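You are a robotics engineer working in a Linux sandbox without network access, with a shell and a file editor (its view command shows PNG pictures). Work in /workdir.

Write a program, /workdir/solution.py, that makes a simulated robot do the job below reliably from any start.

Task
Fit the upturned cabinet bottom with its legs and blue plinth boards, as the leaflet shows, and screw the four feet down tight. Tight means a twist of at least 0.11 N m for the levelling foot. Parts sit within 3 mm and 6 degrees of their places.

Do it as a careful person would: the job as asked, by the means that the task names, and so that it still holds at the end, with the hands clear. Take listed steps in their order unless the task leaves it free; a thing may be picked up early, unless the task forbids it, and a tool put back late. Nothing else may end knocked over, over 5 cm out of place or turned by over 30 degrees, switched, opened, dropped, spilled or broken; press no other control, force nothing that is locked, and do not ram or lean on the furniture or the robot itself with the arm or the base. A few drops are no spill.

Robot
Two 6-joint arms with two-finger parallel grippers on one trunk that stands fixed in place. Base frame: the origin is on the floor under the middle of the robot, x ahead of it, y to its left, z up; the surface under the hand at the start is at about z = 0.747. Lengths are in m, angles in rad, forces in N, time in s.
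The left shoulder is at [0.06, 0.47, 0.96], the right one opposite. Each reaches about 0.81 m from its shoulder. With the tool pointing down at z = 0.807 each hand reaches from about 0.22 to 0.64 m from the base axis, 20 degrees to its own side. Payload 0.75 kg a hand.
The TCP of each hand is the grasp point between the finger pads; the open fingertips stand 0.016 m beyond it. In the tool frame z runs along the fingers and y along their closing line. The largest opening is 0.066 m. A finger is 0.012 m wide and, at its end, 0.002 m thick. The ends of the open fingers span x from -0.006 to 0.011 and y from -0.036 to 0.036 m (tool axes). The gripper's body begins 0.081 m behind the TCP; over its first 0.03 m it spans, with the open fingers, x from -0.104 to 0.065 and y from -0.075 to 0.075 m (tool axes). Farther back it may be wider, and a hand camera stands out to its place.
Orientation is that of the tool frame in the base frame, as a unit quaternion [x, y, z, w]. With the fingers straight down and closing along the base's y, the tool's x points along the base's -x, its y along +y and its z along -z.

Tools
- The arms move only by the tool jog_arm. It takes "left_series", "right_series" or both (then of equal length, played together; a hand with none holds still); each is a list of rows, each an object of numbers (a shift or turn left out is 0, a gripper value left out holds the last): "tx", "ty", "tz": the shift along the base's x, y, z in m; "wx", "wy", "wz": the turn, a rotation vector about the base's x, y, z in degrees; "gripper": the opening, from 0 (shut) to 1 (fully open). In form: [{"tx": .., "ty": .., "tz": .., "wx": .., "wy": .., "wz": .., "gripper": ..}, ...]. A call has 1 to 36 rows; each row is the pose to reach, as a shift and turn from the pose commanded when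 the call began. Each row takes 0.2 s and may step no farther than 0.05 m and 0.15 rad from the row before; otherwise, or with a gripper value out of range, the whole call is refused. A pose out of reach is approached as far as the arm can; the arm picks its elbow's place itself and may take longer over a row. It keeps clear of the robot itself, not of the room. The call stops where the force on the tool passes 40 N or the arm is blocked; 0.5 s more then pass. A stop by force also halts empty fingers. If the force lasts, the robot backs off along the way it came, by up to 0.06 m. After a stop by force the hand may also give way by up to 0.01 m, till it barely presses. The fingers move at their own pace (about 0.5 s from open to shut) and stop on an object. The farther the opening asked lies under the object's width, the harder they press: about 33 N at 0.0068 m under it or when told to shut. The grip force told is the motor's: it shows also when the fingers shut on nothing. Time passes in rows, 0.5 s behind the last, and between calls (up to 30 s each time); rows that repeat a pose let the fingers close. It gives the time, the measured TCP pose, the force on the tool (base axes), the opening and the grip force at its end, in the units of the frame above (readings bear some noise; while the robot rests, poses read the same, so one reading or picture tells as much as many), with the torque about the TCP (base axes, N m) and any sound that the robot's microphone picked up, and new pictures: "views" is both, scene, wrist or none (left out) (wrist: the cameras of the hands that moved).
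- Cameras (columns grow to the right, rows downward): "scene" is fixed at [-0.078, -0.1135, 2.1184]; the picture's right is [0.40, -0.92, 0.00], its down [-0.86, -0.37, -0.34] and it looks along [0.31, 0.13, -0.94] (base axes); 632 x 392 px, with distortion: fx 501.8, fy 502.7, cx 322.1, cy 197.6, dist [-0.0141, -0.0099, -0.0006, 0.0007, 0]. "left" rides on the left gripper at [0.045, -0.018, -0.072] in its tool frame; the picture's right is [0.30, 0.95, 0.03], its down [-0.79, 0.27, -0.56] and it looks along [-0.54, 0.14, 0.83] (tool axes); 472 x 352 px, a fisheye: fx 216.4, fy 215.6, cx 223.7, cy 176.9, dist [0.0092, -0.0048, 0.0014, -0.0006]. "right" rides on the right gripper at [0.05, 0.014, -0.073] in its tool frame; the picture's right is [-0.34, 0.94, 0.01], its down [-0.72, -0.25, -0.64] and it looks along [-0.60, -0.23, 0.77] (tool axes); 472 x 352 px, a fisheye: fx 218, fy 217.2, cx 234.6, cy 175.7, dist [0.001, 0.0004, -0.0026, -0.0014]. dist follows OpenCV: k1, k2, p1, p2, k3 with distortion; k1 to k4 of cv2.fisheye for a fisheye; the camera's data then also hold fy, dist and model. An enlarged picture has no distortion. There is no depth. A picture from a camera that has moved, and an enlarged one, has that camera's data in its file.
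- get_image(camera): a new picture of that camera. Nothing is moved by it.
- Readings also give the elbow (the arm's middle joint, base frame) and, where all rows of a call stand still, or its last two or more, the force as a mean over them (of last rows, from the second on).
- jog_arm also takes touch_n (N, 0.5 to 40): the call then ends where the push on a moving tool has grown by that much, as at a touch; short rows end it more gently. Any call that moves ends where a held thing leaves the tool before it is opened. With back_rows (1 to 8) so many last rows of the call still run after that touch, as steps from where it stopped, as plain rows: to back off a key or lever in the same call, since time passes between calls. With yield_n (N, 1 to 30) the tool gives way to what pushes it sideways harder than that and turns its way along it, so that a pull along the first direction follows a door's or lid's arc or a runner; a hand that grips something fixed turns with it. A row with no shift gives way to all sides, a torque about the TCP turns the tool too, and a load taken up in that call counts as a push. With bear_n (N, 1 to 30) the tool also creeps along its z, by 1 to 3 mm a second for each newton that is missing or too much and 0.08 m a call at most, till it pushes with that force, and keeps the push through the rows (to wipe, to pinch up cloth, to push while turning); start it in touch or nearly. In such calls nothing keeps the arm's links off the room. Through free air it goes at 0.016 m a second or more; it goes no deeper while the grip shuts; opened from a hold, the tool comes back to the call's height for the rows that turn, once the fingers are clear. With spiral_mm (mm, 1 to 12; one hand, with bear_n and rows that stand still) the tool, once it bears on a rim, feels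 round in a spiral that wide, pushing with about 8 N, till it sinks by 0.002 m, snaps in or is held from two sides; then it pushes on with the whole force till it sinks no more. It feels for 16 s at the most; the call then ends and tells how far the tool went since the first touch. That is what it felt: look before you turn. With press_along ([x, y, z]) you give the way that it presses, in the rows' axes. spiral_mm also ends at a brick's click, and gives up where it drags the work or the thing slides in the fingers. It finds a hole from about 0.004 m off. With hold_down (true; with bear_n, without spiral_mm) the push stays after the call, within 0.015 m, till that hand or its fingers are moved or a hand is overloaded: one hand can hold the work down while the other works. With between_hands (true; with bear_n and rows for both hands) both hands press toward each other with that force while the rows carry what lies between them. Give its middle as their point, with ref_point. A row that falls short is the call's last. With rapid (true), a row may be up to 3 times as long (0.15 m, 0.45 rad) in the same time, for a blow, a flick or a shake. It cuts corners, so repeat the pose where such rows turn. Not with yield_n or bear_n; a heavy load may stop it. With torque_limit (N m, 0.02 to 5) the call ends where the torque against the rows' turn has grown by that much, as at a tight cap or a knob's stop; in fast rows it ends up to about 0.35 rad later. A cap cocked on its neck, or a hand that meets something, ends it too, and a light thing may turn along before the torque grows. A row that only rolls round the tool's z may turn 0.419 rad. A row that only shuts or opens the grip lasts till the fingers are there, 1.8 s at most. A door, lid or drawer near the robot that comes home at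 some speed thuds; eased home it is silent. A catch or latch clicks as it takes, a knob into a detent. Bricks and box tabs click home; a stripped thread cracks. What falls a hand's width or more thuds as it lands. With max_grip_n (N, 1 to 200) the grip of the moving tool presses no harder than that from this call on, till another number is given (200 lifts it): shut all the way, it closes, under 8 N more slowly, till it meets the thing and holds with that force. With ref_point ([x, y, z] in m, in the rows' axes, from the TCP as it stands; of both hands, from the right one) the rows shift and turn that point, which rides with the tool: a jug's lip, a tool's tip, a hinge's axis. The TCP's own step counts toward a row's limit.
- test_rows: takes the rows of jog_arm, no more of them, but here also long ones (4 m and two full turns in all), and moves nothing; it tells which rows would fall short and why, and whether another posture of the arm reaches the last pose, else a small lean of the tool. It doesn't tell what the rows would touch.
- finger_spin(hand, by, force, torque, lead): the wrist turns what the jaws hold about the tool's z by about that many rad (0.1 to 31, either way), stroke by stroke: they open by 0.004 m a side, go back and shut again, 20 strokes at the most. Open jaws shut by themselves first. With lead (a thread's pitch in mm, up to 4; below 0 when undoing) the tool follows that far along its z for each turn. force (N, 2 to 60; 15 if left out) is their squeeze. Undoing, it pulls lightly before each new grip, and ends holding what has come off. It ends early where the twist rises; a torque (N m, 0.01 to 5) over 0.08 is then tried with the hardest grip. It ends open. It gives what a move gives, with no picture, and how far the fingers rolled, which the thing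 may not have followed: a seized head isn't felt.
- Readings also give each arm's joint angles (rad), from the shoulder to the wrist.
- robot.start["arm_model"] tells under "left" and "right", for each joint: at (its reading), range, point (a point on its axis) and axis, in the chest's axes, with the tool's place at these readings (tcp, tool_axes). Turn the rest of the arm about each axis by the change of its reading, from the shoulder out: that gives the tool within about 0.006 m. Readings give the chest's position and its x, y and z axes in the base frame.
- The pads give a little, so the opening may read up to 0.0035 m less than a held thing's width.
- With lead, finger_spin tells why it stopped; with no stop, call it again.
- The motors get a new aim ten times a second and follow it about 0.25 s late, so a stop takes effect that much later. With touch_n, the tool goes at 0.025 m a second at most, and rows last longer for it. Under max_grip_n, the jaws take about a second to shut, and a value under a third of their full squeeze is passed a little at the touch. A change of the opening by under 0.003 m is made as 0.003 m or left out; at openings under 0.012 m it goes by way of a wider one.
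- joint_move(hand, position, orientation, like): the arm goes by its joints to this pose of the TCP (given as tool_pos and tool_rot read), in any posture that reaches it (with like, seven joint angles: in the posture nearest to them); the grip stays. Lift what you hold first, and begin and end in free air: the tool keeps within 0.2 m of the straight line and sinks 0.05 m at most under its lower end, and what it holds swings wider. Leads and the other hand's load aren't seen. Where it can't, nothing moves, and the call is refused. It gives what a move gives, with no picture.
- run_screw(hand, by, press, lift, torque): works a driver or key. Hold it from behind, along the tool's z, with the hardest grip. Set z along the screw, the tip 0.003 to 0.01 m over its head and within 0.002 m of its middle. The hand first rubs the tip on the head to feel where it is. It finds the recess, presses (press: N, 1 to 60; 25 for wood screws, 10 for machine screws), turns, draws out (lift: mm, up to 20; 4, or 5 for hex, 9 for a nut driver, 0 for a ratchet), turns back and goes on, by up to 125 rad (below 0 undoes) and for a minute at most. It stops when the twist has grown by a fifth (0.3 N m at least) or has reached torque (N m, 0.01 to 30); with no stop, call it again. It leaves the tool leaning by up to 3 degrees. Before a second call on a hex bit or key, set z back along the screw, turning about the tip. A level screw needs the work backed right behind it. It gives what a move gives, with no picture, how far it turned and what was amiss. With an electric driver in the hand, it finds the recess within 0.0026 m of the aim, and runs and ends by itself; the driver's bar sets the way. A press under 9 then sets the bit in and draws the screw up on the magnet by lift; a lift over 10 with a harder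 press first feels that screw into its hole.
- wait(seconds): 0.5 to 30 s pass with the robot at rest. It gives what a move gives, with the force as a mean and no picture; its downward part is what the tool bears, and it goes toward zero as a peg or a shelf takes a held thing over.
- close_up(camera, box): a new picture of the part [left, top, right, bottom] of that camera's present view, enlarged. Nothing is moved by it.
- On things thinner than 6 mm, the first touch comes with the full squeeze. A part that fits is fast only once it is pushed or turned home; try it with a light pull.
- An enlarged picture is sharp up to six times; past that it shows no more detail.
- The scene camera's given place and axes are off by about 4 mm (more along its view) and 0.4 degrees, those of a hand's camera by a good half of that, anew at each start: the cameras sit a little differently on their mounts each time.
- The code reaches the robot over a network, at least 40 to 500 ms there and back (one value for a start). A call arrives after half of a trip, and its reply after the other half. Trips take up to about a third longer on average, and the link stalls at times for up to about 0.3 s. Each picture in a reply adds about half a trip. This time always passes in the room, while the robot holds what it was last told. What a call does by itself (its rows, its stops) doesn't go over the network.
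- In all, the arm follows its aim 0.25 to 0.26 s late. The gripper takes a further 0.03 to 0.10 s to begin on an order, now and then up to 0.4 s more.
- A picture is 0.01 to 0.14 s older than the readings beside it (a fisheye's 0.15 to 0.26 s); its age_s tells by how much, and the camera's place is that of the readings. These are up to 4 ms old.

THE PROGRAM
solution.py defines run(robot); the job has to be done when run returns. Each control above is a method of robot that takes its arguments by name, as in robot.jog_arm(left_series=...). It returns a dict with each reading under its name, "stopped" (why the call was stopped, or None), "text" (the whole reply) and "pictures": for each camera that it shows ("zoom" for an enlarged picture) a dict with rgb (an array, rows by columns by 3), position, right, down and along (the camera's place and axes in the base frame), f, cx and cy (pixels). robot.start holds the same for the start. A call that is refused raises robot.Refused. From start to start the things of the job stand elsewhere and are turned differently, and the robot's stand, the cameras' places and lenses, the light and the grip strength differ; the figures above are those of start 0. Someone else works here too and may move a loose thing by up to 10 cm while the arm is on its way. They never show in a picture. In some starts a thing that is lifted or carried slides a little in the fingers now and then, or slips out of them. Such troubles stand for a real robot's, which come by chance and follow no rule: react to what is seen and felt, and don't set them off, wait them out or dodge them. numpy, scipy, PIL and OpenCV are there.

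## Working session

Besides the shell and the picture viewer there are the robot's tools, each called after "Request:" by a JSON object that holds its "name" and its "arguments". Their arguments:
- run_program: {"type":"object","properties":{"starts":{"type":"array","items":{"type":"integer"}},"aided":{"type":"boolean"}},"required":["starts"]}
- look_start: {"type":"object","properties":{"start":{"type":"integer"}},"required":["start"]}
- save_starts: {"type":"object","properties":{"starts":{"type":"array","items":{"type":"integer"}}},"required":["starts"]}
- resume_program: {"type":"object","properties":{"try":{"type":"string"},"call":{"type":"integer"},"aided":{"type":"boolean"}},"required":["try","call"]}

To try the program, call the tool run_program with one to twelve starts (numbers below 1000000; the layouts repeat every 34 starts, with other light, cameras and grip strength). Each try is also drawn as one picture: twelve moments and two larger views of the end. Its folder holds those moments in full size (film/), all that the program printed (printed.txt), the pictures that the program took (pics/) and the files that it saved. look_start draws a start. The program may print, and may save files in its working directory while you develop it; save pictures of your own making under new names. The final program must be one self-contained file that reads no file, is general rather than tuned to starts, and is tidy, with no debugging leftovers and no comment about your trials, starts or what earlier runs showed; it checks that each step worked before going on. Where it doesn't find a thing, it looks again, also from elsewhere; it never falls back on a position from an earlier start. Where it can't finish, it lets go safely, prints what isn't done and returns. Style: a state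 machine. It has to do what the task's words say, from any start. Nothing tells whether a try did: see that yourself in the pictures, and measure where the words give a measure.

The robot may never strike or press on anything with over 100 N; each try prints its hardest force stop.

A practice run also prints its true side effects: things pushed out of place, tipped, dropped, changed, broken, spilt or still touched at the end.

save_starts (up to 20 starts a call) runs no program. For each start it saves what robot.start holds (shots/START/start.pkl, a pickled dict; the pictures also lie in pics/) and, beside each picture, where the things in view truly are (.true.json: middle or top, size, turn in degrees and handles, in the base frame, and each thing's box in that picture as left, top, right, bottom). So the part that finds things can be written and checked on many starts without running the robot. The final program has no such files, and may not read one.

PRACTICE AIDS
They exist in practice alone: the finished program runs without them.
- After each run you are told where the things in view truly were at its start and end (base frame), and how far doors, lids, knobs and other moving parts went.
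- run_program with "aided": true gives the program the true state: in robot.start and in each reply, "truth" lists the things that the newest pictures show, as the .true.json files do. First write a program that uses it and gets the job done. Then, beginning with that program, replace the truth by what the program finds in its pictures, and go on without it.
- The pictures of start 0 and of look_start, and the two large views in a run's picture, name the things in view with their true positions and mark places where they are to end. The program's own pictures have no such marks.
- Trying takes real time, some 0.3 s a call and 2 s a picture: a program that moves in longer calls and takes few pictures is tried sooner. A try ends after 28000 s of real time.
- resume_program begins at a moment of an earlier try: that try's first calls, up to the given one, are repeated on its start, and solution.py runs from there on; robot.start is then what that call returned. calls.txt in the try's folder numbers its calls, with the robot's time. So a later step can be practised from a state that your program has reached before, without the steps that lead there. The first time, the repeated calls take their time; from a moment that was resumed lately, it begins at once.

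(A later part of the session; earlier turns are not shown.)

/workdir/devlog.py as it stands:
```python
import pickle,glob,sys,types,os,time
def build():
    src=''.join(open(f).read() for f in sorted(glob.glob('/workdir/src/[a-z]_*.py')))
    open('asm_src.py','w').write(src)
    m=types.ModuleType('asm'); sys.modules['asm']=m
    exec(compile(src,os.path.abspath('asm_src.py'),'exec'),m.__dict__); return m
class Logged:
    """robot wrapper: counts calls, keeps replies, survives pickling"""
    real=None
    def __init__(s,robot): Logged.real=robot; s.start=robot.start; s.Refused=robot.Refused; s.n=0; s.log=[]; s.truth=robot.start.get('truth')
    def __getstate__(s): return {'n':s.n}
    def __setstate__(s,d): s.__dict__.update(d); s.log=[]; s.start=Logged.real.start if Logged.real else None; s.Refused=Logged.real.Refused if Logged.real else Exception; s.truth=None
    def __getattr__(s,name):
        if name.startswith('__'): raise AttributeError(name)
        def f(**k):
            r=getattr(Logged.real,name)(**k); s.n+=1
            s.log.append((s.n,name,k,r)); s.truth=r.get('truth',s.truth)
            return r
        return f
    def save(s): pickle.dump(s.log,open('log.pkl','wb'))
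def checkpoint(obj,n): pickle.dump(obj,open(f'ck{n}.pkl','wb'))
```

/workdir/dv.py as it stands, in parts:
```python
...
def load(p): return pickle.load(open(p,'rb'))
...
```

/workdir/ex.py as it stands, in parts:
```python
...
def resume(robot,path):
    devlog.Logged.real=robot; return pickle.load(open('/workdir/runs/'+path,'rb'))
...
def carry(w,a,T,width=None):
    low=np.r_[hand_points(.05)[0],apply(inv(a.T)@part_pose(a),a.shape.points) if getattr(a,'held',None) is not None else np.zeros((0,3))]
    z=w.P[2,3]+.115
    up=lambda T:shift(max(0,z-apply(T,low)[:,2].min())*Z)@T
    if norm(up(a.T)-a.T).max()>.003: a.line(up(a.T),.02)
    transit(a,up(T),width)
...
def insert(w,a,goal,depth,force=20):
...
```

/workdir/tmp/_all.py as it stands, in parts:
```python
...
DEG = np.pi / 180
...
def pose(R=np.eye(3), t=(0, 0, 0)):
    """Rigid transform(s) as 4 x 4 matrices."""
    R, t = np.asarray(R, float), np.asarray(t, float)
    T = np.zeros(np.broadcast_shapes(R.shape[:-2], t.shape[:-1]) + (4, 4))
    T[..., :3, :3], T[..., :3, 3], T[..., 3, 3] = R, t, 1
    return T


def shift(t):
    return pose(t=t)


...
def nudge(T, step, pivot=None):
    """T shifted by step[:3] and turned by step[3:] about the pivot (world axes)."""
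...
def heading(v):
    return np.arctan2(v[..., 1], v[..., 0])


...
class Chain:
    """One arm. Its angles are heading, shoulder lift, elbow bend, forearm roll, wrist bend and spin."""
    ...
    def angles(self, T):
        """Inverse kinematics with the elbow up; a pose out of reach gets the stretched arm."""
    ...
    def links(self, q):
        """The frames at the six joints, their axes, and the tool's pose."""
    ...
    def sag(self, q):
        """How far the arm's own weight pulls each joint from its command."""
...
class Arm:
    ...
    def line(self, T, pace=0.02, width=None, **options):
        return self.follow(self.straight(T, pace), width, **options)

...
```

View /workdir/tmp/m.png

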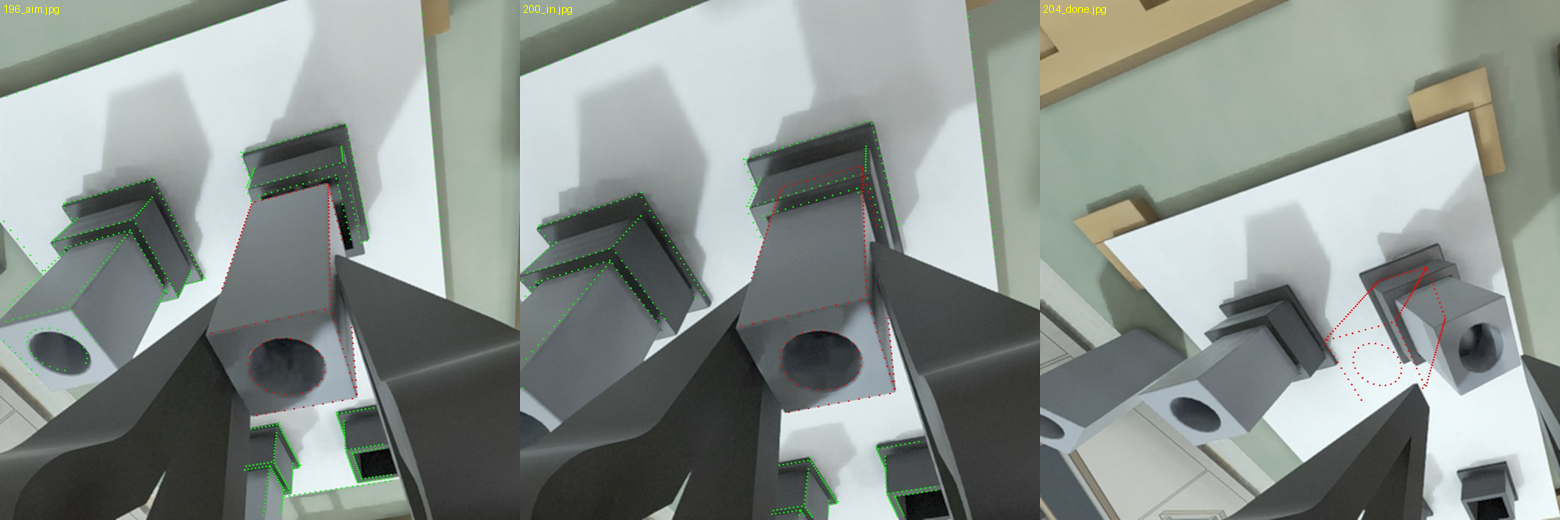

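```bash
cd /workdir && cat > tmp/s1.py <<'EOF'
exec(open('/workdir/dv.py').read())
np.set_printoptions(precision=3,suppress=True,linewidth=200)
st=load(glob.glob('shots/25/start.pkl')[0])
def rd(r,h): return pose(Rotation.from_quat(r[h+'_tool_rot']).as_matrix(), r[h+'_tool_pos'])
rows=[]
for run in ('011_start25','010_start8','009_start8'):
    L=load(f'runs/{run}/log.pkl')
    ch={h:Chain(st['arm_model'][h],np.array(st['chest position'])) for h in('left','right')}
    cmd={'left':None,'right':None}
    for n,name,k,r in L:
        if name!='jog_arm': continue
        h='left' if 'left_series' in k else 'right'
        l=k[h+'_series'][-1]; s=np.array([l.get(c,0)*(1 if c[0]=='t' else DEG) for c in('tx','ty','tz','wx','wy','wz')])
        T=rd(r,h)
        if r['stopped']: cmd[h]=T if 'measured one' in r['text'] else None; continue
        if 'bear_n' in k: cmd[h]=None
        if cmd[h] is None: continue
        cmd[h]=nudge(cmd[h],s)
        q=ch[h].angles(T); qc=ch[h].angles(cmd[h]); fr,ax,_=ch[h].links(q)
        J=np.c_[np.cross(ax,T[:3,3]-fr[:,:3,3]),ax]
        tau=J@np.r_[r[h+'_force'],r[h+'_torque']]
        rows.append((run,n,h,qc-q,tau,ch[h].sag(q),q))
print(len(rows))
d=np.array([r[3] for r in rows]);tau=np.array([r[4] for r in rows]);sag=np.array([r[5] for r in rows])
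for j in range(6):
    A=np.c_[tau[:,j],sag[:,j],np.ones(len(d))]
    c=np.linalg.lstsq(A,d[:,j],rcond=None)[0]; e=A@c-d[:,j]
    print(j,c*[1e3,1,1e3],'res',e.std()*1e3,'sd',d[:,j].std()*1e3,'tau',tau[:,j].std())
for r in rows[:30]: print(r[1],r[2],r[3]*1e3,r[4])
EOF
python3 tmp/s1.py
```

```text
62
0 [-3.07   0.     1.294] res 10.406077890483362 sd 10.46031014136353 tau 0.3465092316206526
1 [ -9.983  -3.532 -70.234] res 35.1693622324015 sd 40.59787258838943 tau 1.325807083964297
2 [   2.098   16.814 -111.889] res 64.99261800905161 sd 65.77628488595408 tau 1.5070121105707264
3 [-0.247  1.903  3.731] res 7.47339523632391 sd 7.868917866374491 tau 0.14246856058506768
4 [ -7.684   3.092 -16.716] res 47.39813574441729 sd 48.0782292494049 tau 1.048608685263312
5 [-78.036   0.     -2.408] res 16.00050464839446 sd 16.716398465336553 tau 0.06201761437064644
41 right [ 0.573  0.754 -7.917  0.857 12.699  2.576] [-0.153  1.461 -2.873 -0.092 -2.14  -0.062]
42 right [ -0.834  12.539 -22.989  -2.91   21.578   2.486] [ 0.204 -1.921  1.005  0.072 -0.005  0.05 ]
45 right [-1.691 26.049 12.981 -3.289 -0.911  6.43 ] [-0.091 -1.868  1.277 -0.018  0.366 -0.059]
46 right [-39.496 -11.117  12.807  20.22  -15.751 -29.083] [ 0.279  0.095 -1.952  0.014 -1.129 -0.088]
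74 right [  0.329 -17.867  -6.216  10.518  -0.494  -9.876] [-0.133 -0.711  2.207  0.079  1.402  0.074]
75 right [ -4.209 -21.316   9.51    5.315  -8.461  -7.113] [ 0.372  1.25  -1.14   0.192 -0.26   0.058]
77 right [  5.179 -23.711  -4.24   10.814   8.832  -4.127] [ 0.064  1.365 -0.828 -0.135 -0.011 -0.096]
78 right [  3.291 -31.238  -9.202  11.985   8.042 -13.713] [ 0.181  0.995 -0.893  0.08  -0.223  0.047]
79 right [  3.424 -30.564  -9.979  11.916   9.583  -9.319] [-0.095  1.325 -0.757 -0.031 -0.041  0.029]
80 right [  2.072   5.053 -11.827  11.038   5.042  -6.36 ] [ 0.031 -2.304  1.406  0.055  0.042  0.063]
81 right [-0.194  8.984 -3.837  7.896  4.739 -2.444] [-0.077 -1.493  0.872 -0.054 -0.061 -0.029]
82 right [-2.149 -4.792  5.838 -0.735 -0.429 -5.636] [ 0.344 -1.349  3.134  0.282  2.248  0.066]
83 right [  5.306 -17.82   -0.983   0.602   5.636  -5.195] [-0.112  0.705 -0.779  0.06  -0.308  0.059]
86 right [  4.457 -20.455 -10.23    5.642  16.512  -2.145] [-0.781  0.969 -0.458 -0.381  0.019 -0.089]
89 right [  3.552 -21.397 -12.04    8.308  15.357   4.651] [ 0.06   0.524 -0.012 -0.098  0.142 -0.093]
121 left [ 0.254  0.01  -2.148 -0.497 12.143  0.582] [ 0.437  0.13  -1.053  0.129 -0.616 -0.029]
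122 left [  3.606  15.503 -12.586   1.541   9.188  -4.265] [-0.222 -1.799  0.788 -0.073 -0.208  0.047]
125 left [ 3.929 20.072 -6.606 -0.121 10.491 -0.757] [-0.02  -1.9    0.822 -0.001 -0.272  0.038]
126 left [ 39.511  -5.715   5.359 -22.928  -8.761  26.418] [-0.197  0.015 -1.806 -0.143 -1.252  0.057]
147 right [-0.51  -1.591 -6.396 -2.353 13.39  -0.384] [ 0.239  0.383 -1.778  0.019 -1.475  0.031]
148 right [-1.239 23.378 -1.407  2.277  2.007  1.683] [-0.027 -2.078  1.203 -0.011  0.081 -0.018]
151 right [-2.684 20.966 -2.324  3.256  8.463 -2.298] [-0.351 -1.826  1.139 -0.124  0.17  -0.048]
152 right [-29.517 -13.896   8.592  16.612 -10.854 -18.799] [ 0.193 -0.016 -1.992  0.02  -1.273 -0.082]
153 left [  -3.616   69.7    123.61    -3.953 -107.937  -15.731] [-0.505 -0.983  2.733 -0.063  2.481  0.091]
154 left [ -11.928   90.968  177.276   13.678 -135.106  -26.239] [-0.414  0.253  0.183 -0.008  0.449  0.088]
155 left [  -8.008   74.969  149.364   14.421 -115.819  -29.265] [-0.298  1.366 -0.932 -0.025 -0.294  0.048]
157 left [  -6.461   64.092  124.779   12.133 -108.781  -24.038] [-1.027 -0.56   1.935 -0.236  1.871  0.058]
158 left [  -6.207   56.585  121.065    7.364 -111.059  -21.003] [-0.668  0.362  0.494 -0.156  0.749 -0.014]
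159 left [  -7.284   56.032  119.165   12.094 -108.399  -26.494] [-0.218  0.516  0.015 -0.039  0.332  0.033]
160 left [  -7.421   97.719  124.207   16.756 -111.609  -33.529] [-0.484 -2.456  1.125 -0.11  -0.092  0.033]
```

```bash
cd /workdir && cat > tmp/s2.py <<'EOF'
exec(open('/workdir/dv.py').read())
np.set_printoptions(precision=1,suppress=True,linewidth=200)
L=load(f'runs/011_start25/log.pkl')
for n,name,k,r in L:
    if name!='jog_arm' or not (120<=n<=160): continue
    h='left' if 'left_series' in k else 'right'
    l=k[h+'_series'][-1]
    print(n,h[0],len(k[h+'_series']),np.array([l.get(c,0)*(1e3 if c[0]=='t' else 1) for c in('tx','ty','tz','wx','wy','wz')]),np.array(r['left_tool_pos'])*1e3,np.array(r['left_force']),r['clock'],[t[:200] for t in r['text'].split('\n') if not t.startswith(('left_','right_','chest','truth','clock'))])
EOF
python3 tmp/s2.py
```

```text
121 l 2 [0. 0. 0. 0. 0. 0.] [365.  100.6 802.5] [ 3.  -2.3 -0.7] 289.7 ["left joints allow a turn about the tool's z of: [2.269, -3.84]"]
122 l 6 [ 8.7 -6.  59.1 -2.4 -2.2  0.6] [368.6  97.6 851.1] [ 0.2 -0.8 -4.1] 291.6 ["left joints allow a turn about the tool's z of: [2.269, -3.84]"]
125 l 4 [-0.8  1.9 61.4  0.  -0.2  0.2] [370.   97.  911.9] [ 0.8 -0.9 -4.2] 294.9 ["left joints allow a turn about the tool's z of: [2.269, -3.84]"]
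126 l 29 [-181.4  654.9  131.1   -3.2    4.3  155.7] [ 196.9  748.3 1058. ] [3.  5.1 1.7] 301.5 ["left joints allow a turn about the tool's z of: [2.967, -3.142]"]
127 r 27 [ 309.6  564.7 -152.4    0.1    1.9  113.8] [ 196.6  748.2 1058.2] [3.2 5.4 2.3] 307.8 ["right joints allow a turn about the tool's z of: [3.316, -2.618]"]
128 r 2 [ -0.9  -7.5 -30.3  -0.6   0.3  -1.4] [ 196.6  748.2 1058.2] [2.8 4.7 1.9] 308.9 ["right joints allow a turn about the tool's z of: [3.316, -2.793]"]
130 r 7 [ -5.6   0.9 -32.3   0.4  -0.2   1.1] [ 196.6  748.2 1058.2] [3.3 4.6 2.1] 311.7 ["right joints allow a turn about the tool's z of: [3.316, -2.793]"]
131 r 4 [  0.1   0.8 -28.8  -0.3   0.1   1.3] [ 196.6  748.2 1058.2] [2.8 5.3 1.6] 313.2 ["right joints allow a turn about the tool's z of: [3.316, -2.618]"]
132 r 2 [0. 0. 0. 0. 0. 0.] [ 196.6  748.2 1058.2] [3.3 4.7 2.1] 314.5 ["right joints allow a turn about the tool's z of: [3.316, -2.618]"]
133 r 5 [ 4.7  3.7 50.1  1.2 -1.6  0.1] [ 196.6  748.2 1058.2] [2.5 4.1 1.6] 316.3 ["right joints allow a turn about the tool's z of: [3.316, -2.618]"]
134 r 5 [-3.6 -3.  95.5 -0.1 -0.  -0.8] [ 196.6  748.2 1058.2] [3.  4.2 1.6] 318.1 ["right joints allow a turn about the tool's z of: [3.316, -2.618]"]
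135 r 6 [-59.7 164.4  -9.   -2.5   0.7  30.5] [ 196.5  748.2 1058.2] [3.3 5.  1.5] 320.2 ["right joints allow a turn about the tool's z of: [3.491, -2.443]"]
136 r 4 [  1.7  -0.9 -78.6  -0.6   0.8   1. ] [ 196.5  748.2 1058.2] [3.  4.4 2.2] 321.8 ["right joints allow a turn about the tool's z of: [3.491, -2.443]"]
139 r 6 [ -6.5   1.9 -12.8   0.2   0.5  -1.4] [ 196.5  748.2 1058.2] [3.9 5.4 1.7] 325.2 ["right joints allow a turn about the tool's z of: [3.491, -2.443]"]
140 r 7 [-0.9  1.7  5.4  0.2 -0.1  0.2] [ 196.5  748.2 1058.2] [2.1 5.  1.1] 327.3 ["right joints allow a turn about the tool's z of: [3.491, -2.443]"]
143 r 6 [-1.1  0.4 -6.5 -0.   0.1  0.1] [ 196.5  748.2 1058.2] [2.4 4.1 1.8] 330.7 ["right joints allow a turn about the tool's z of: [3.491, -2.443]"]
144 r 3 [0. 0. 0. 0. 0. 0.] [ 196.2  748.2 1058. ] [1.1 1.1 0.6] 337.8 ["right joints allow a turn about the tool's z of: [3.491, -2.443]", 'the right tool went since the first touch: [-0.0038, 0.0, -0.0207]', 'stopped in row 3 (right hand): it sank and bears again, or is held from two sides; the commanded pose is now the measured one']
147 r 2 [0. 0. 0. 0. 0. 0.] [ 196.2  748.2 1058. ] [0.  1.2 0.7] 340.6 ["right joints allow a turn about the tool's z of: [3.491, -2.443]"]
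148 r 6 [ 4.4  5.5 65.4  2.8 -2.1 -0.4] [ 196.2  748.2 1058. ] [-0.8  1.5  0.2] 342.7 ["right joints allow a turn about the tool's z of: [3.491, -2.443]"]
151 r 1 [ 0.4 -1.2 21.5  0.2 -0.1 -0.3] [ 196.2  748.2 1058. ] [-0.4  0.1  0.7] 347.2 ["right joints allow a turn about the tool's z of: [3.491, -2.443]"]
152 r 35 [-246.1 -730.8  126.     3.8    4.7 -144.6] [ 196.2  748.2 1058. ] [-0.5  1.3  1.2] 355.0 ["right joints allow a turn about the tool's z of: [2.967, -2.967]"]
153 l 36 [ 264.  -723.5  -92.2  -15.8   -5.3   23.7] [457.7  29.5 958.8] [-8.7  8.6 -1.6] 362.9 ["left joints allow a turn about the tool's z of: [5.236, -0.698]"]
154 l 8 [-210.6 -162.4  -46.    -4.9    7.3    4.3] [ 248.7 -133.8  914.6] [-1.1  1.7  0.7] 365.2 ["left joints allow a turn about the tool's z of: [5.76, -0.175]"]
155 l 2 [  5.3   3.7 -33.3   1.3   0.6   1. ] [ 251.8 -131.8  882.5] [ 0.  -1.4  2.1] 366.4 ["left joints allow a turn about the tool's z of: [5.76, -0.175]"]
157 l 7 [ -3.6  -1.5 -31.   -0.2  -0.3  -2.3] [ 247.1 -132.   849.8] [-4.4  9.   0.8] 369.2 ["left joints allow a turn about the tool's z of: [5.76, -0.349]"]
158 l 4 [  0.3  -1.  -26.5  -0.2   0.    0.2] [ 248.1 -133.   826.1] [-2.2  3.4  1.5] 370.7 ["left joints allow a turn about the tool's z of: [5.76, -0.349]"]
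159 l 2 [0. 0. 0. 0. 0. 0.] [ 248.  -133.2  826. ] [-0.7  1.3  1.3] 372.0 ["left joints allow a turn about the tool's z of: [5.76, -0.349]"]
160 l 5 [ 2.5 -3.6 55.  -1.9 -0.6  0.5] [ 248.4 -132.8  856.7] [-0.3 -1.4 -4.2] 373.8 ["left joints allow a turn about the tool's z of: [5.76, -0.175]"]
```

```bash
cd /workdir && cat > tmp/s1.py <<'EOF'
exec(open('/workdir/dv.py').read())
np.set_printoptions(precision=2,suppress=True,linewidth=200)
def rd(r,h): return pose(Rotation.from_quat(r[h+'_tool_rot']).as_matrix(), r[h+'_tool_pos'])
rows=[]
for run,s in (('011_start25',25),('010_start8',8),('009_start8',8)):
    st=load(f'shots/{s}/start.pkl')
    L=load(f'runs/{run}/log.pkl')
    ch={h:Chain(st['arm_model'][h],np.array(st['chest position'])) for h in('left','right')}
    cmd={'left':None,'right':None}
    for n,name,k,r in L:
        if name!='jog_arm': continue
        h='left' if 'left_series' in k else 'right'
        l=k[h+'_series'][-1]; s=np.array([l.get(c,0)*(1 if c[0]=='t' else DEG) for c in('tx','ty','tz','wx','wy','wz')])
        T=rd(r,h)
        if r['stopped']:
            cmd={x:rd(r,x) if 'measured one' in r['text'] else None for x in cmd}; print(run,n,h,r['stopped'],r[h+'_force'],r[h+'_torque']); continue
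        if 'bear_n' in k: cmd[h]=None
        if cmd[h] is None: continue
        cmd[h]=nudge(cmd[h],s)
        q=ch[h].angles(T); qc=ch[h].angles(cmd[h]); fr,ax,_=ch[h].links(q)
        if len(k[h+'_series'])>8 or q[2]<.6 or qc[2]<.6: continue
        J=np.c_[np.cross(ax,T[:3,3]-fr[:,:3,3]),ax]
        tau=J@np.r_[r[h+'_force'],r[h+'_torque']]
        rows.append((run,n,h,qc-q,tau,ch[h].sag(q),q))
print(len(rows))
d=np.array([r[3] for r in rows]);tau=np.array([r[4] for r in rows]);sag=np.array([r[5] for r in rows])
for j in range(6):
    A=np.c_[tau[:,j],sag[:,j],np.ones(len(d))]
    c=np.linalg.lstsq(A,d[:,j],rcond=None)[0]; e=A@c-d[:,j]
    print(j,c*[1e3,1,1e3],'res',e.std()*1e3,'sd',d[:,j].std()*1e3,'tau',tau[:,j].std())
for r in rows[:70]: print(r[0][:3],r[1],r[2][0],r[3]*1e3,r[4],r[5][1:5]*1e3)
EOF
python3 tmp/s1.py
```

```text
011_start25 38 right stopped in row 3 (right hand): it sank and bears again, or is held from two sides; the commanded pose is now the measured one [5.8, 5.5, 3.0] [-0.14, 0.06, 0.0]
011_start25 118 left stopped in row 3 (left hand): it sank and bears again, or is held from two sides; the commanded pose is now the measured one [-0.3, -0.8, 3.0] [0.22, -0.15, 0.06]
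011_start25 144 right stopped in row 3 (right hand): it sank and bears again, or is held from two sides; the commanded pose is now the measured one [2.1, 3.3, 3.7] [-0.11, 0.06, -0.01]
011_start25 173 left stopped in row 3 (left hand): it sank and bears again, or is held from two sides; the commanded pose is now the measured one [5.9, -7.6, 3.7] [0.07, 0.11, 0.04]
009_start8 47 right stopped in row 3 (right hand): it sank and bears again, or is held from two sides; the commanded pose is now the measured one [-3.0, -3.0, 1.2] [0.18, -0.02, 0.0]
009_start8 115 right stopped in row 3 (right hand): it sank and bears again, or is held from two sides; the commanded pose is now the measured one [1.9, 2.9, 2.0] [-0.14, 0.05, -0.05]
009_start8 132 right stopped in row 5 (right hand): the held thing left the tool; the commanded pose is now the measured one [0.7, -0.2, 0.5] [-0.06, 0.1, 0.01]
78
0 [-8.84  0.    0.28] res 7.35440742705774 sd 7.868898726726829 tau 0.31651198690557436
1 [-7.97 -0.28 -9.12] res 8.933958290420946 sd 13.941263596668618 tau 1.3450451735584568
2 [-3.13 -2.28  0.02] res 9.924314043845127 sd 11.1300197354562 tau 1.4389547341118671
3 [1.79 3.09 4.12] res 9.344992279893763 sd 10.43331692093302 tau 0.14091823527939937
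4 [-0.05 -2.3  10.19] res 7.188210571591571 sd 7.478304048454964 tau 0.9033055389368242
5 [-47.54   0.    -2.45] res 12.450707913483436 sd 12.76177904345898 tau 0.05891320503832214
011 41 r [ 0.57  0.75 -7.92  0.86 12.7   2.58] [-0.15  1.46 -2.87 -0.09 -2.14 -0.06] [-26.29   8.06  -0.05   0.92]
011 48 l [ -3.73 -12.04  -9.03  -0.67   0.52  -0.1 ] [ 0.71  1.18 -0.93  0.28 -0.09  0.02] [-16.71   6.87  -0.23   0.88]
011 50 l [11.35 -7.71 -5.94 -4.59 -0.13  8.02] [ 0.12  0.73 -0.14 -0.03  0.12 -0.08] [-17.41   6.44  -0.23   0.9 ]
011 51 l [  6.94 -10.59  -7.58  -7.8    2.69   8.91] [-0.2   0.87 -0.53 -0.12  0.02 -0.02] [-17.35   6.45  -0.24   0.93]
011 52 l [  4.96 -14.11  -8.82  -2.18   0.12   9.77] [-0.08  1.03 -1.07 -0.1  -0.24 -0.07] [-17.32   6.45  -0.19   0.91]
011 53 l [ -5.44 -16.63 -14.28  -6.94   7.77  12.46] [ 0.29  1.03 -0.75  0.11 -0.08 -0.03] [-17.66   6.01  -0.21   0.94]
011 54 l [ -5.29 -13.29 -10.44  -7.17   0.06  12.74] [ 0.12  1.07 -0.87  0.07 -0.13  0.  ] [-17.69   6.    -0.22   0.89]
011 55 l [ -1.23  15.14 -17.24 -12.73   1.02  14.34] [ 0.36 -1.5   0.89  0.14 -0.06 -0.  ] [-17.36   6.53  -0.27   0.85]
011 56 l [ -0.99  11.15 -20.58  -9.75   1.57   8.27] [ 0.14 -1.3   0.74  0.1  -0.16 -0.02] [-16.36   7.68  -0.32   0.85]
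011 57 l [  4.48  -6.74 -30.33   5.95   7.03   9.86] [-0.15 -1.24  2.86 -0.06  2.06 -0.04] [-23.94   8.22   0.83   0.56]
011 58 l [  2.89  -8.73 -17.64  14.25   6.98  -2.86] [-0.21  1.13 -0.87 -0.21 -0.21 -0.1 ] [-24.35   7.82   0.83   0.57]
011 61 l [  3.2   -8.77 -20.87  11.3   11.17  -0.65] [-0.08  0.85 -0.25 -0.12  0.16 -0.07] [-24.16   7.69   0.84   0.66]
011 64 l [  3.44  -7.96 -14.42   7.69   5.07  -1.78] [-0.13  1.38 -1.22 -0.02 -0.39 -0.06] [-24.2    7.67   0.82   0.65]
011 75 r [ -4.21 -21.32   9.51   5.31  -8.46  -7.11] [ 0.37  1.25 -1.14  0.19 -0.26  0.06] [-20.6    7.5    0.17   1.03]
011 77 r [  5.18 -23.71  -4.24  10.81   8.83  -4.13] [ 0.06  1.37 -0.83 -0.13 -0.01 -0.1 ] [-20.8    7.12   0.13   1.07]
011 78 r [  3.29 -31.24  -9.2   11.99   8.04 -13.71] [ 0.18  1.   -0.89  0.08 -0.22  0.05] [-21.01   6.85   0.1    1.05]
011 79 r [  3.42 -30.56  -9.98  11.92   9.58  -9.32] [-0.1   1.33 -0.76 -0.03 -0.04  0.03] [-21.     6.84   0.1    1.05]
011 80 r [  2.07   5.05 -11.83  11.04   5.04  -6.36] [ 0.03 -2.3   1.41  0.06  0.04  0.06] [-20.76   7.2    0.14   1.01]
011 81 r [-0.19  8.98 -3.84  7.9   4.74 -2.44] [-0.08 -1.49  0.87 -0.05 -0.06 -0.03] [-20.08   8.03   0.23   1.02]
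011 82 r [-2.15 -4.79  5.84 -0.73 -0.43 -5.64] [ 0.34 -1.35  3.13  0.28  2.25  0.07] [-24.     8.33   0.13   1.03]
011 83 r [  5.31 -17.82  -0.98   0.6    5.64  -5.2 ] [-0.11  0.7  -0.78  0.06 -0.31  0.06] [-24.32   7.9    0.08   1.03]
011 86 r [  4.46 -20.46 -10.23   5.64  16.51  -2.15] [-0.78  0.97 -0.46 -0.38  0.02 -0.09] [-24.49   7.82   0.14   0.96]
011 89 r [  3.55 -21.4  -12.04   8.31  15.36   4.65] [ 0.06  0.52 -0.01 -0.1   0.14 -0.09] [-24.54   7.79   0.16   0.9 ]
011 121 l [ 0.25  0.01 -2.15 -0.5  12.14  0.58] [ 0.44  0.13 -1.05  0.13 -0.62 -0.03] [-21.57   6.94   0.68   0.77]
011 122 l [  3.61  15.5  -12.59   1.54   9.19  -4.26] [-0.22 -1.8   0.79 -0.07 -0.21  0.05] [-21.22   7.47   0.72   0.98]
011 125 l [ 3.93 20.07 -6.61 -0.12 10.49 -0.76] [-0.02 -1.9   0.82 -0.   -0.27  0.04] [-20.88   7.98   0.72   1.01]
011 128 r [ -1.44  -7.78 -10.36  -6.57   4.06  11.88] [ 0.17  1.35 -1.15  0.01 -0.29 -0.06] [-22.78   8.01   0.32   1.01]
011 130 r [  8.61 -15.74 -21.2   -3.7   14.38   6.81] [ 0.14  1.2  -1.   -0.08 -0.23 -0.07] [-22.6    7.75   0.28   1.12]
011 131 r [  5.51 -13.11 -25.09   0.21  13.41  -2.81] [-0.15  0.3   0.61  0.08  0.55  0.09] [-22.81   7.49   0.32   1.03]
011 132 r [  6.12 -11.32 -23.11  -4.07  16.12   5.99] [ 0.01  1.36 -1.23 -0.09 -0.33  0.02] [-22.83   7.49   0.27   1.05]
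011 133 r [  6.11  13.82 -40.92  -2.65  21.12   2.62] [-0.01 -2.16  1.17  0.   -0.05 -0.06] [-22.61   7.75   0.28   1.04]
011 134 r [  5.86  16.84 -32.13  -6.44  20.19   3.63] [-0.16 -2.08  1.53  0.05  0.23  0.02] [-22.25   8.31   0.3    1.07]
011 147 r [-0.51 -1.59 -6.4  -2.35 13.39 -0.38] [ 0.24  0.38 -1.78  0.02 -1.47  0.03] [-25.72   8.2   -0.1    1.2 ]
011 148 r [-1.24 23.38 -1.41  2.28  2.01  1.68] [-0.03 -2.08  1.2  -0.01  0.08 -0.02] [-25.59   8.42  -0.05   1.42]
011 166 l [  1.53 -11.72 -24.18  14.68  14.63 -10.27] [-0.06  0.95 -0.79  0.03 -0.21  0.06] [-25.08   7.87  -1.12  -0.62]
011 167 l [ -0.45 -12.9  -26.44  14.91  17.06 -15.12] [-0.74  1.01 -0.88 -0.25 -0.29  0.06] [-25.15   7.85  -1.1   -0.67]
011 170 l [  0.77 -12.75 -31.46  12.31  13.2   -6.48] [-0.18  0.07  1.64 -0.23  1.68  0.05] [-25.14   7.81  -1.14  -0.74]
011 171 l [  1.63  -9.65 -21.74  13.72  13.58  -9.08] [-0.15  0.97 -0.77 -0.05 -0.23  0.06] [-25.22   7.85  -1.1   -0.65]
011 172 l [  0.44 -10.05 -19.74  11.69  14.9  -13.65] [ 0.41  1.12 -0.79  0.19 -0.14  0.07] [-25.19   7.85  -1.12  -0.65]
011 176 l [-0.27 -2.   -7.02 -0.42 11.16 -0.01] [-0.21  1.03 -2.21  0.15 -1.56  0.01] [-24.99   7.74  -1.19  -0.52]
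011 177 l [ 3.02 21.83 -5.62  0.48  4.12  4.23] [-0.6  -2.09  0.68 -0.4  -0.53 -0.05] [-24.85   7.98  -1.2   -0.3 ]
011 180 l [ 3.79 24.22 -1.66  4.88  3.94  0.51] [-0.34 -1.78  0.6  -0.3  -0.44 -0.08] [-24.82   8.03  -1.19  -0.28]
011 183 r [ 12.91 -10.76  -8.29  -8.46   2.97  21.07] [-0.26  1.27 -1.04 -0.17 -0.12 -0.04] [-18.34   7.44   0.04   0.93]
011 185 r [ 13.41 -17.99 -19.46 -10.42  15.14  17.6 ] [-0.13  1.46 -1.24 -0.21 -0.2  -0.1 ] [-18.42   7.03  -0.04   1.02]
011 186 r [ 13.57 -15.61 -20.52 -10.26  13.92   9.59] [-0.22  1.31 -1.09 -0.04 -0.17  0.08] [-18.78   6.65  -0.01   0.95]
011 187 r [ 12.16 -12.51 -19.12 -11.49  11.83  14.61] [ 0.11  1.3  -0.25  0.05  0.23  0.06] [-18.8    6.63  -0.03   0.92]
011 188 r [  9.94   9.92 -29.14 -13.11  10.07  13.1 ] [ 0.09 -1.54  0.86  0.08 -0.11  0.05] [-18.48   7.08  -0.03   0.89]
011 189 r [  6.35  11.82 -28.62 -11.42  17.48  12.35] [ 0.2  -1.82  1.17  0.13 -0.11 -0.02] [-17.8    7.99   0.03   0.93]
011 190 r [ 10.89 -16.08 -47.63  -9.27  23.17  11.71] [-0.29 -1.22  3.17 -0.04  2.43 -0.08] [-23.93   8.34   0.18   0.94]
011 191 r [ 11.66 -17.48 -29.27  -9.08  17.91   7.19] [-0.01  0.76 -0.77 -0.1  -0.27  0.04] [-24.13   8.14   0.11   0.96]
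011 194 r [ 12.07 -13.43 -27.25  -5.2   17.72  11.65] [-0.12  1.71 -1.33 -0.19 -0.32 -0.07] [-24.05   8.06   0.45   1.04]
011 197 r [ 13.1  -15.84 -31.49  -7.76  23.81  15.31] [-0.26  1.58 -1.24 -0.22 -0.28 -0.08] [-24.02   8.04   0.4    1.1 ]
009 58 l [ -3.41 -13.05  -6.74  12.7   -7.41 -17.2 ] [-0.02  0.94 -0.89 -0.06 -0.2  -0.02] [-17.7    7.04   1.67   1.76]
009 60 l [-13.73 -14.35  -6.08  16.4  -11.71 -21.2 ] [ 0.26  1.09 -1.02  0.01 -0.28 -0.01] [-17.78   6.66   1.57   1.79]
009 61 l [-13.67  -4.52  -8.86  18.93  -1.58 -29.69] [ 0.55  0.83 -1.57  0.09 -0.65  0.03] [-17.79   6.66   1.53   1.88]
009 62 l [-12.15   7.3  -21.54  16.11  -3.52 -20.62] [ 0.56 -1.47  1.24  0.24  0.21  0.02] [-17.77   6.65   1.52   1.81]
009 63 l [ -3.55   9.72 -21.35  18.84   3.53 -18.81] [ 0.18 -1.44 -0.14 -0.02 -0.45 -0.07] [-17.81   6.68   1.55   1.88]
009 64 l [-14.21  -8.07 -22.9   14.96  -1.98 -17.5 ] [ 0.   -0.09  1.91  0.07  1.13 -0.04] [-18.26   6.29   1.43   1.76]
009 65 l [-15.81  14.75 -17.67  28.56  -5.24 -29.48] [ 0.05 -1.69  0.56  0.05 -0.04 -0.02] [-18.25   6.29   1.49   1.75]
009 66 l [-15.78  11.23 -15.68  28.07  -2.69 -30.43] [ 0.27  0.32 -0.88 -0.03 -0.39 -0.05] [-18.26   6.34   1.49   1.8 ]
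009 67 l [-13.75  14.96 -20.52  20.81  -1.41 -26.6 ] [-0.21 -1.92  1.45  0.03  0.25  0.02] [-17.92   6.76   1.59   1.82]
009 68 l [-15.14  12.65 -21.5   15.19  -2.54 -17.66] [-0.01 -1.83  1.49  0.12  0.19  0.06] [-16.79   8.13   1.94   1.92]
009 70 l [-14.33  -9.1  -19.24  16.2    3.3  -13.29] [ 0.11  1.24 -0.53 -0.02  0.09 -0.07] [-25.86   8.32   2.51   1.62]
009 73 l [-13.09  24.33 -15.7   18.06   2.05 -13.49] [ 0.43  0.63 -3.51 -0.17 -2.86 -0.12] [-25.67   8.14   2.3    1.62]
009 74 l [-13.2   18.95 -34.01  18.87   8.85 -26.58] [ 0.72 -1.47 -0.22  0.25 -0.88  0.05] [-25.62   8.18   2.27   1.71]
009 75 l [-12.99  -4.47 -36.76  18.63   6.   -22.46] [-0.17 -1.26  2.86  0.08  2.02  0.05] [-25.62   8.18   2.27   1.69]
009 76 l [-11.47  -9.56 -37.26  15.2    7.61  -9.42] [-0.06 -0.63  2.39  0.    1.89 -0.09] [-25.64   8.2    2.23   1.74]
009 79 l [ -3.22  -6.61 -23.29  13.07  10.12 -14.69] [ 0.35  1.53 -1.27  0.06 -0.44 -0.01] [-25.61   8.15   2.25   1.72]
009 80 l [ -2.36  -0.24 -36.16  13.9    7.68 -17.31] [-0.54 -1.19  2.34 -0.    1.55  0.08] [-25.59   8.14   2.24   1.66]
009 81 l [ -3.15   1.27 -30.97  18.23   0.72 -13.58] [-0.67 -1.48  3.   -0.05  2.09 -0.06] [-25.63   8.17   2.32   1.68]
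```

```bash
cd /workdir && cat > solution.py <<'EOF'
import sys; sys.path.insert(0,'/workdir')
from ex import *
def run(robot):
    w=resume(robot,'011_start25/ck44.pkl'); out=[]
    try:
        a=w.arms['right']; a.held=None
        for xy,lean in (((0,30),0),((-30,145),0),((20,-60),20)):
            p=at(w.P,np.r_[xy,0]*w.k*MM); az=heading(p-a.chain.shoulder)
            if xy[1]>100: p=at(w.P,np.r_[20,70,0]*w.k*MM)
            T=pose(rot(az*Z)@rot(-lean*DEG*Y)@DOWN,p)@shift(-.016*Z)
            carry(w,a,T,0.0); a.line(shift(.03*Z)@T); a.line(shift(.0*Z)@T,.004)
            for s in [(0,0,0)]+[(0,0,-6)]*6+[(6,0,0),(-12,0,0),(6,0,0),(0,6,0),(0,-12,0),(0,6,0)]+[(0,0,12)]*3:
                s=np.r_[s,0,0,0]*MM
                r=a.jog(np.outer([.33,.66,1,1,1],s))
                out.append((xy,s,a.reading,a.command,a.force,a.torque,r['stopped']))
                if r['stopped']: break
            a.line(shift(.05*Z)@T)
    except Exception: traceback.print_exc(file=sys.stdout)
    pickle.dump((w.arms['right'].chain,out),open('out.pkl','wb'))
EOF
cat > tmp/s3.py <<'EOF'
import sys; sys.path.insert(0,'/workdir')
import os; os.chdir('/workdir/tmp')
from ex import *
ch,out=pickle.load(open(glob.glob('/workdir/runs/'+sys.argv[1]+'*/out.pkl')[0],'rb'))
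np.set_printoptions(precision=1)
for xy,s,T,C,F,M,st in out:
    if not s.any(): T0,C0,F0=T,C,F; print(xy,T[:3,3],ch.angles(T))
    q=ch.angles(T); fr,ax,_=ch.links(q); J=np.cross(ax,at(T,(0,0,.016))-fr[:,:3,3])
    print(s[:3]*1e3,gap(T0,T,at(T0,(0,0,.016)))*U,F,(ch.angles(C)-q-ch.angles(C0)+ch.angles(T0))*1e3,J@(F-F0),st or '')
EOF
```

```text
(no output)
```

Request:
{"name": "resume_program", "arguments": {"try": "011_start25", "call": 44}}

```text
start 25: the program ran to its end; ended at 188 s after 46 calls; force stops 2, the hardest at 40 N; side effects: none; picture: runs/012_start25/film.png
truly, at the start (base frame, m): leg socket middle [0.286, 0.158, 0.786], turned -44.0 degrees; square leg middle [0.258, -0.139, 0.803], turned 179.0 degrees; leg socket middle [0.269, 0.07, 0.786], turned 76.0 degrees; square leg middle [0.319, -0.144, 0.803], turned 85.0 degrees; leg socket middle [0.263, 0.011, 0.786], turned 85.0 degrees; square leg middle [0.489, -0.202, 0.801], turned -38.0 degrees; leg socket middle [0.256, -0.061, 0.786], turned 85.0 degrees; square leg middle [0.512, -0.051, 0.801], turned 18.0 degrees; long plinth board middle [0.388, 0.222, 0.801], turned 175.0 degrees; short plinth board middle [0.278, -0.27, 0.801], turned 175.0 degrees; long plinth board middle [0.406, 0.309, 0.801], turned -10.0 degrees; short plinth board middle [0.428, -0.284, 0.801], turned 175.0 degrees; levelling foot middle [0.252, -0.205, 0.785], turned -155.0 degrees; levelling foot middle [0.313, -0.21, 0.785], turned -98.0 degrees; levelling foot middle [0.47, -0.348, 0.77], turned -4.0 degrees; levelling foot middle [0.434, -0.221, 0.785], turned -51.0 degrees
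truly, at the end (base frame, m): leg socket middle [0.293, 0.171, 0.786], turned -45.0 degrees; square leg middle [0.265, -0.126, 0.803], turned 178.0 degrees; leg socket middle [0.276, 0.083, 0.786], turned 76.0 degrees; square leg middle [0.326, -0.131, 0.803], turned 85.0 degrees; leg socket middle [0.435, -0.026, 0.79], turned 84.0 degrees; square leg middle [0.496, -0.189, 0.801], turned -38.0 degrees; leg socket middle [0.264, -0.049, 0.786], turned 85.0 degrees; square leg middle [0.52, -0.039, 0.801], turned 18.0 degrees; long plinth board middle [0.396, 0.235, 0.801], turned 175.0 degrees; short plinth board middle [0.285, -0.258, 0.801], turned 175.0 degrees; long plinth board middle [0.414, 0.322, 0.801], turned -10.0 degrees; short plinth board middle [0.434, -0.272, 0.801], turned 175.0 degrees; levelling foot middle [0.259, -0.192, 0.785], turned -155.0 degrees; levelling foot middle [0.32, -0.198, 0.785], turned -98.0 degrees; levelling foot middle [0.47, -0.348, 0.77], turned -4.0 degrees; levelling foot middle [0.441, -0.209, 0.785], turned -51.0 degrees
```

```bash
cd /workdir && ls runs | tail -1; python3 tmp/s3.py 012
```

```text
012_start25Traceback (most recent call last):
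  File "/workdir/tmp/s3.py", line 4, in <module>
    ch,out=pickle.load(open(glob.glob('/workdir/runs/'+sys.argv[1]+'*/out.pkl')[0],'rb'))
                            ^^^^
NameError: name 'glob' is not defined. Did you forget to import 'glob'?
```

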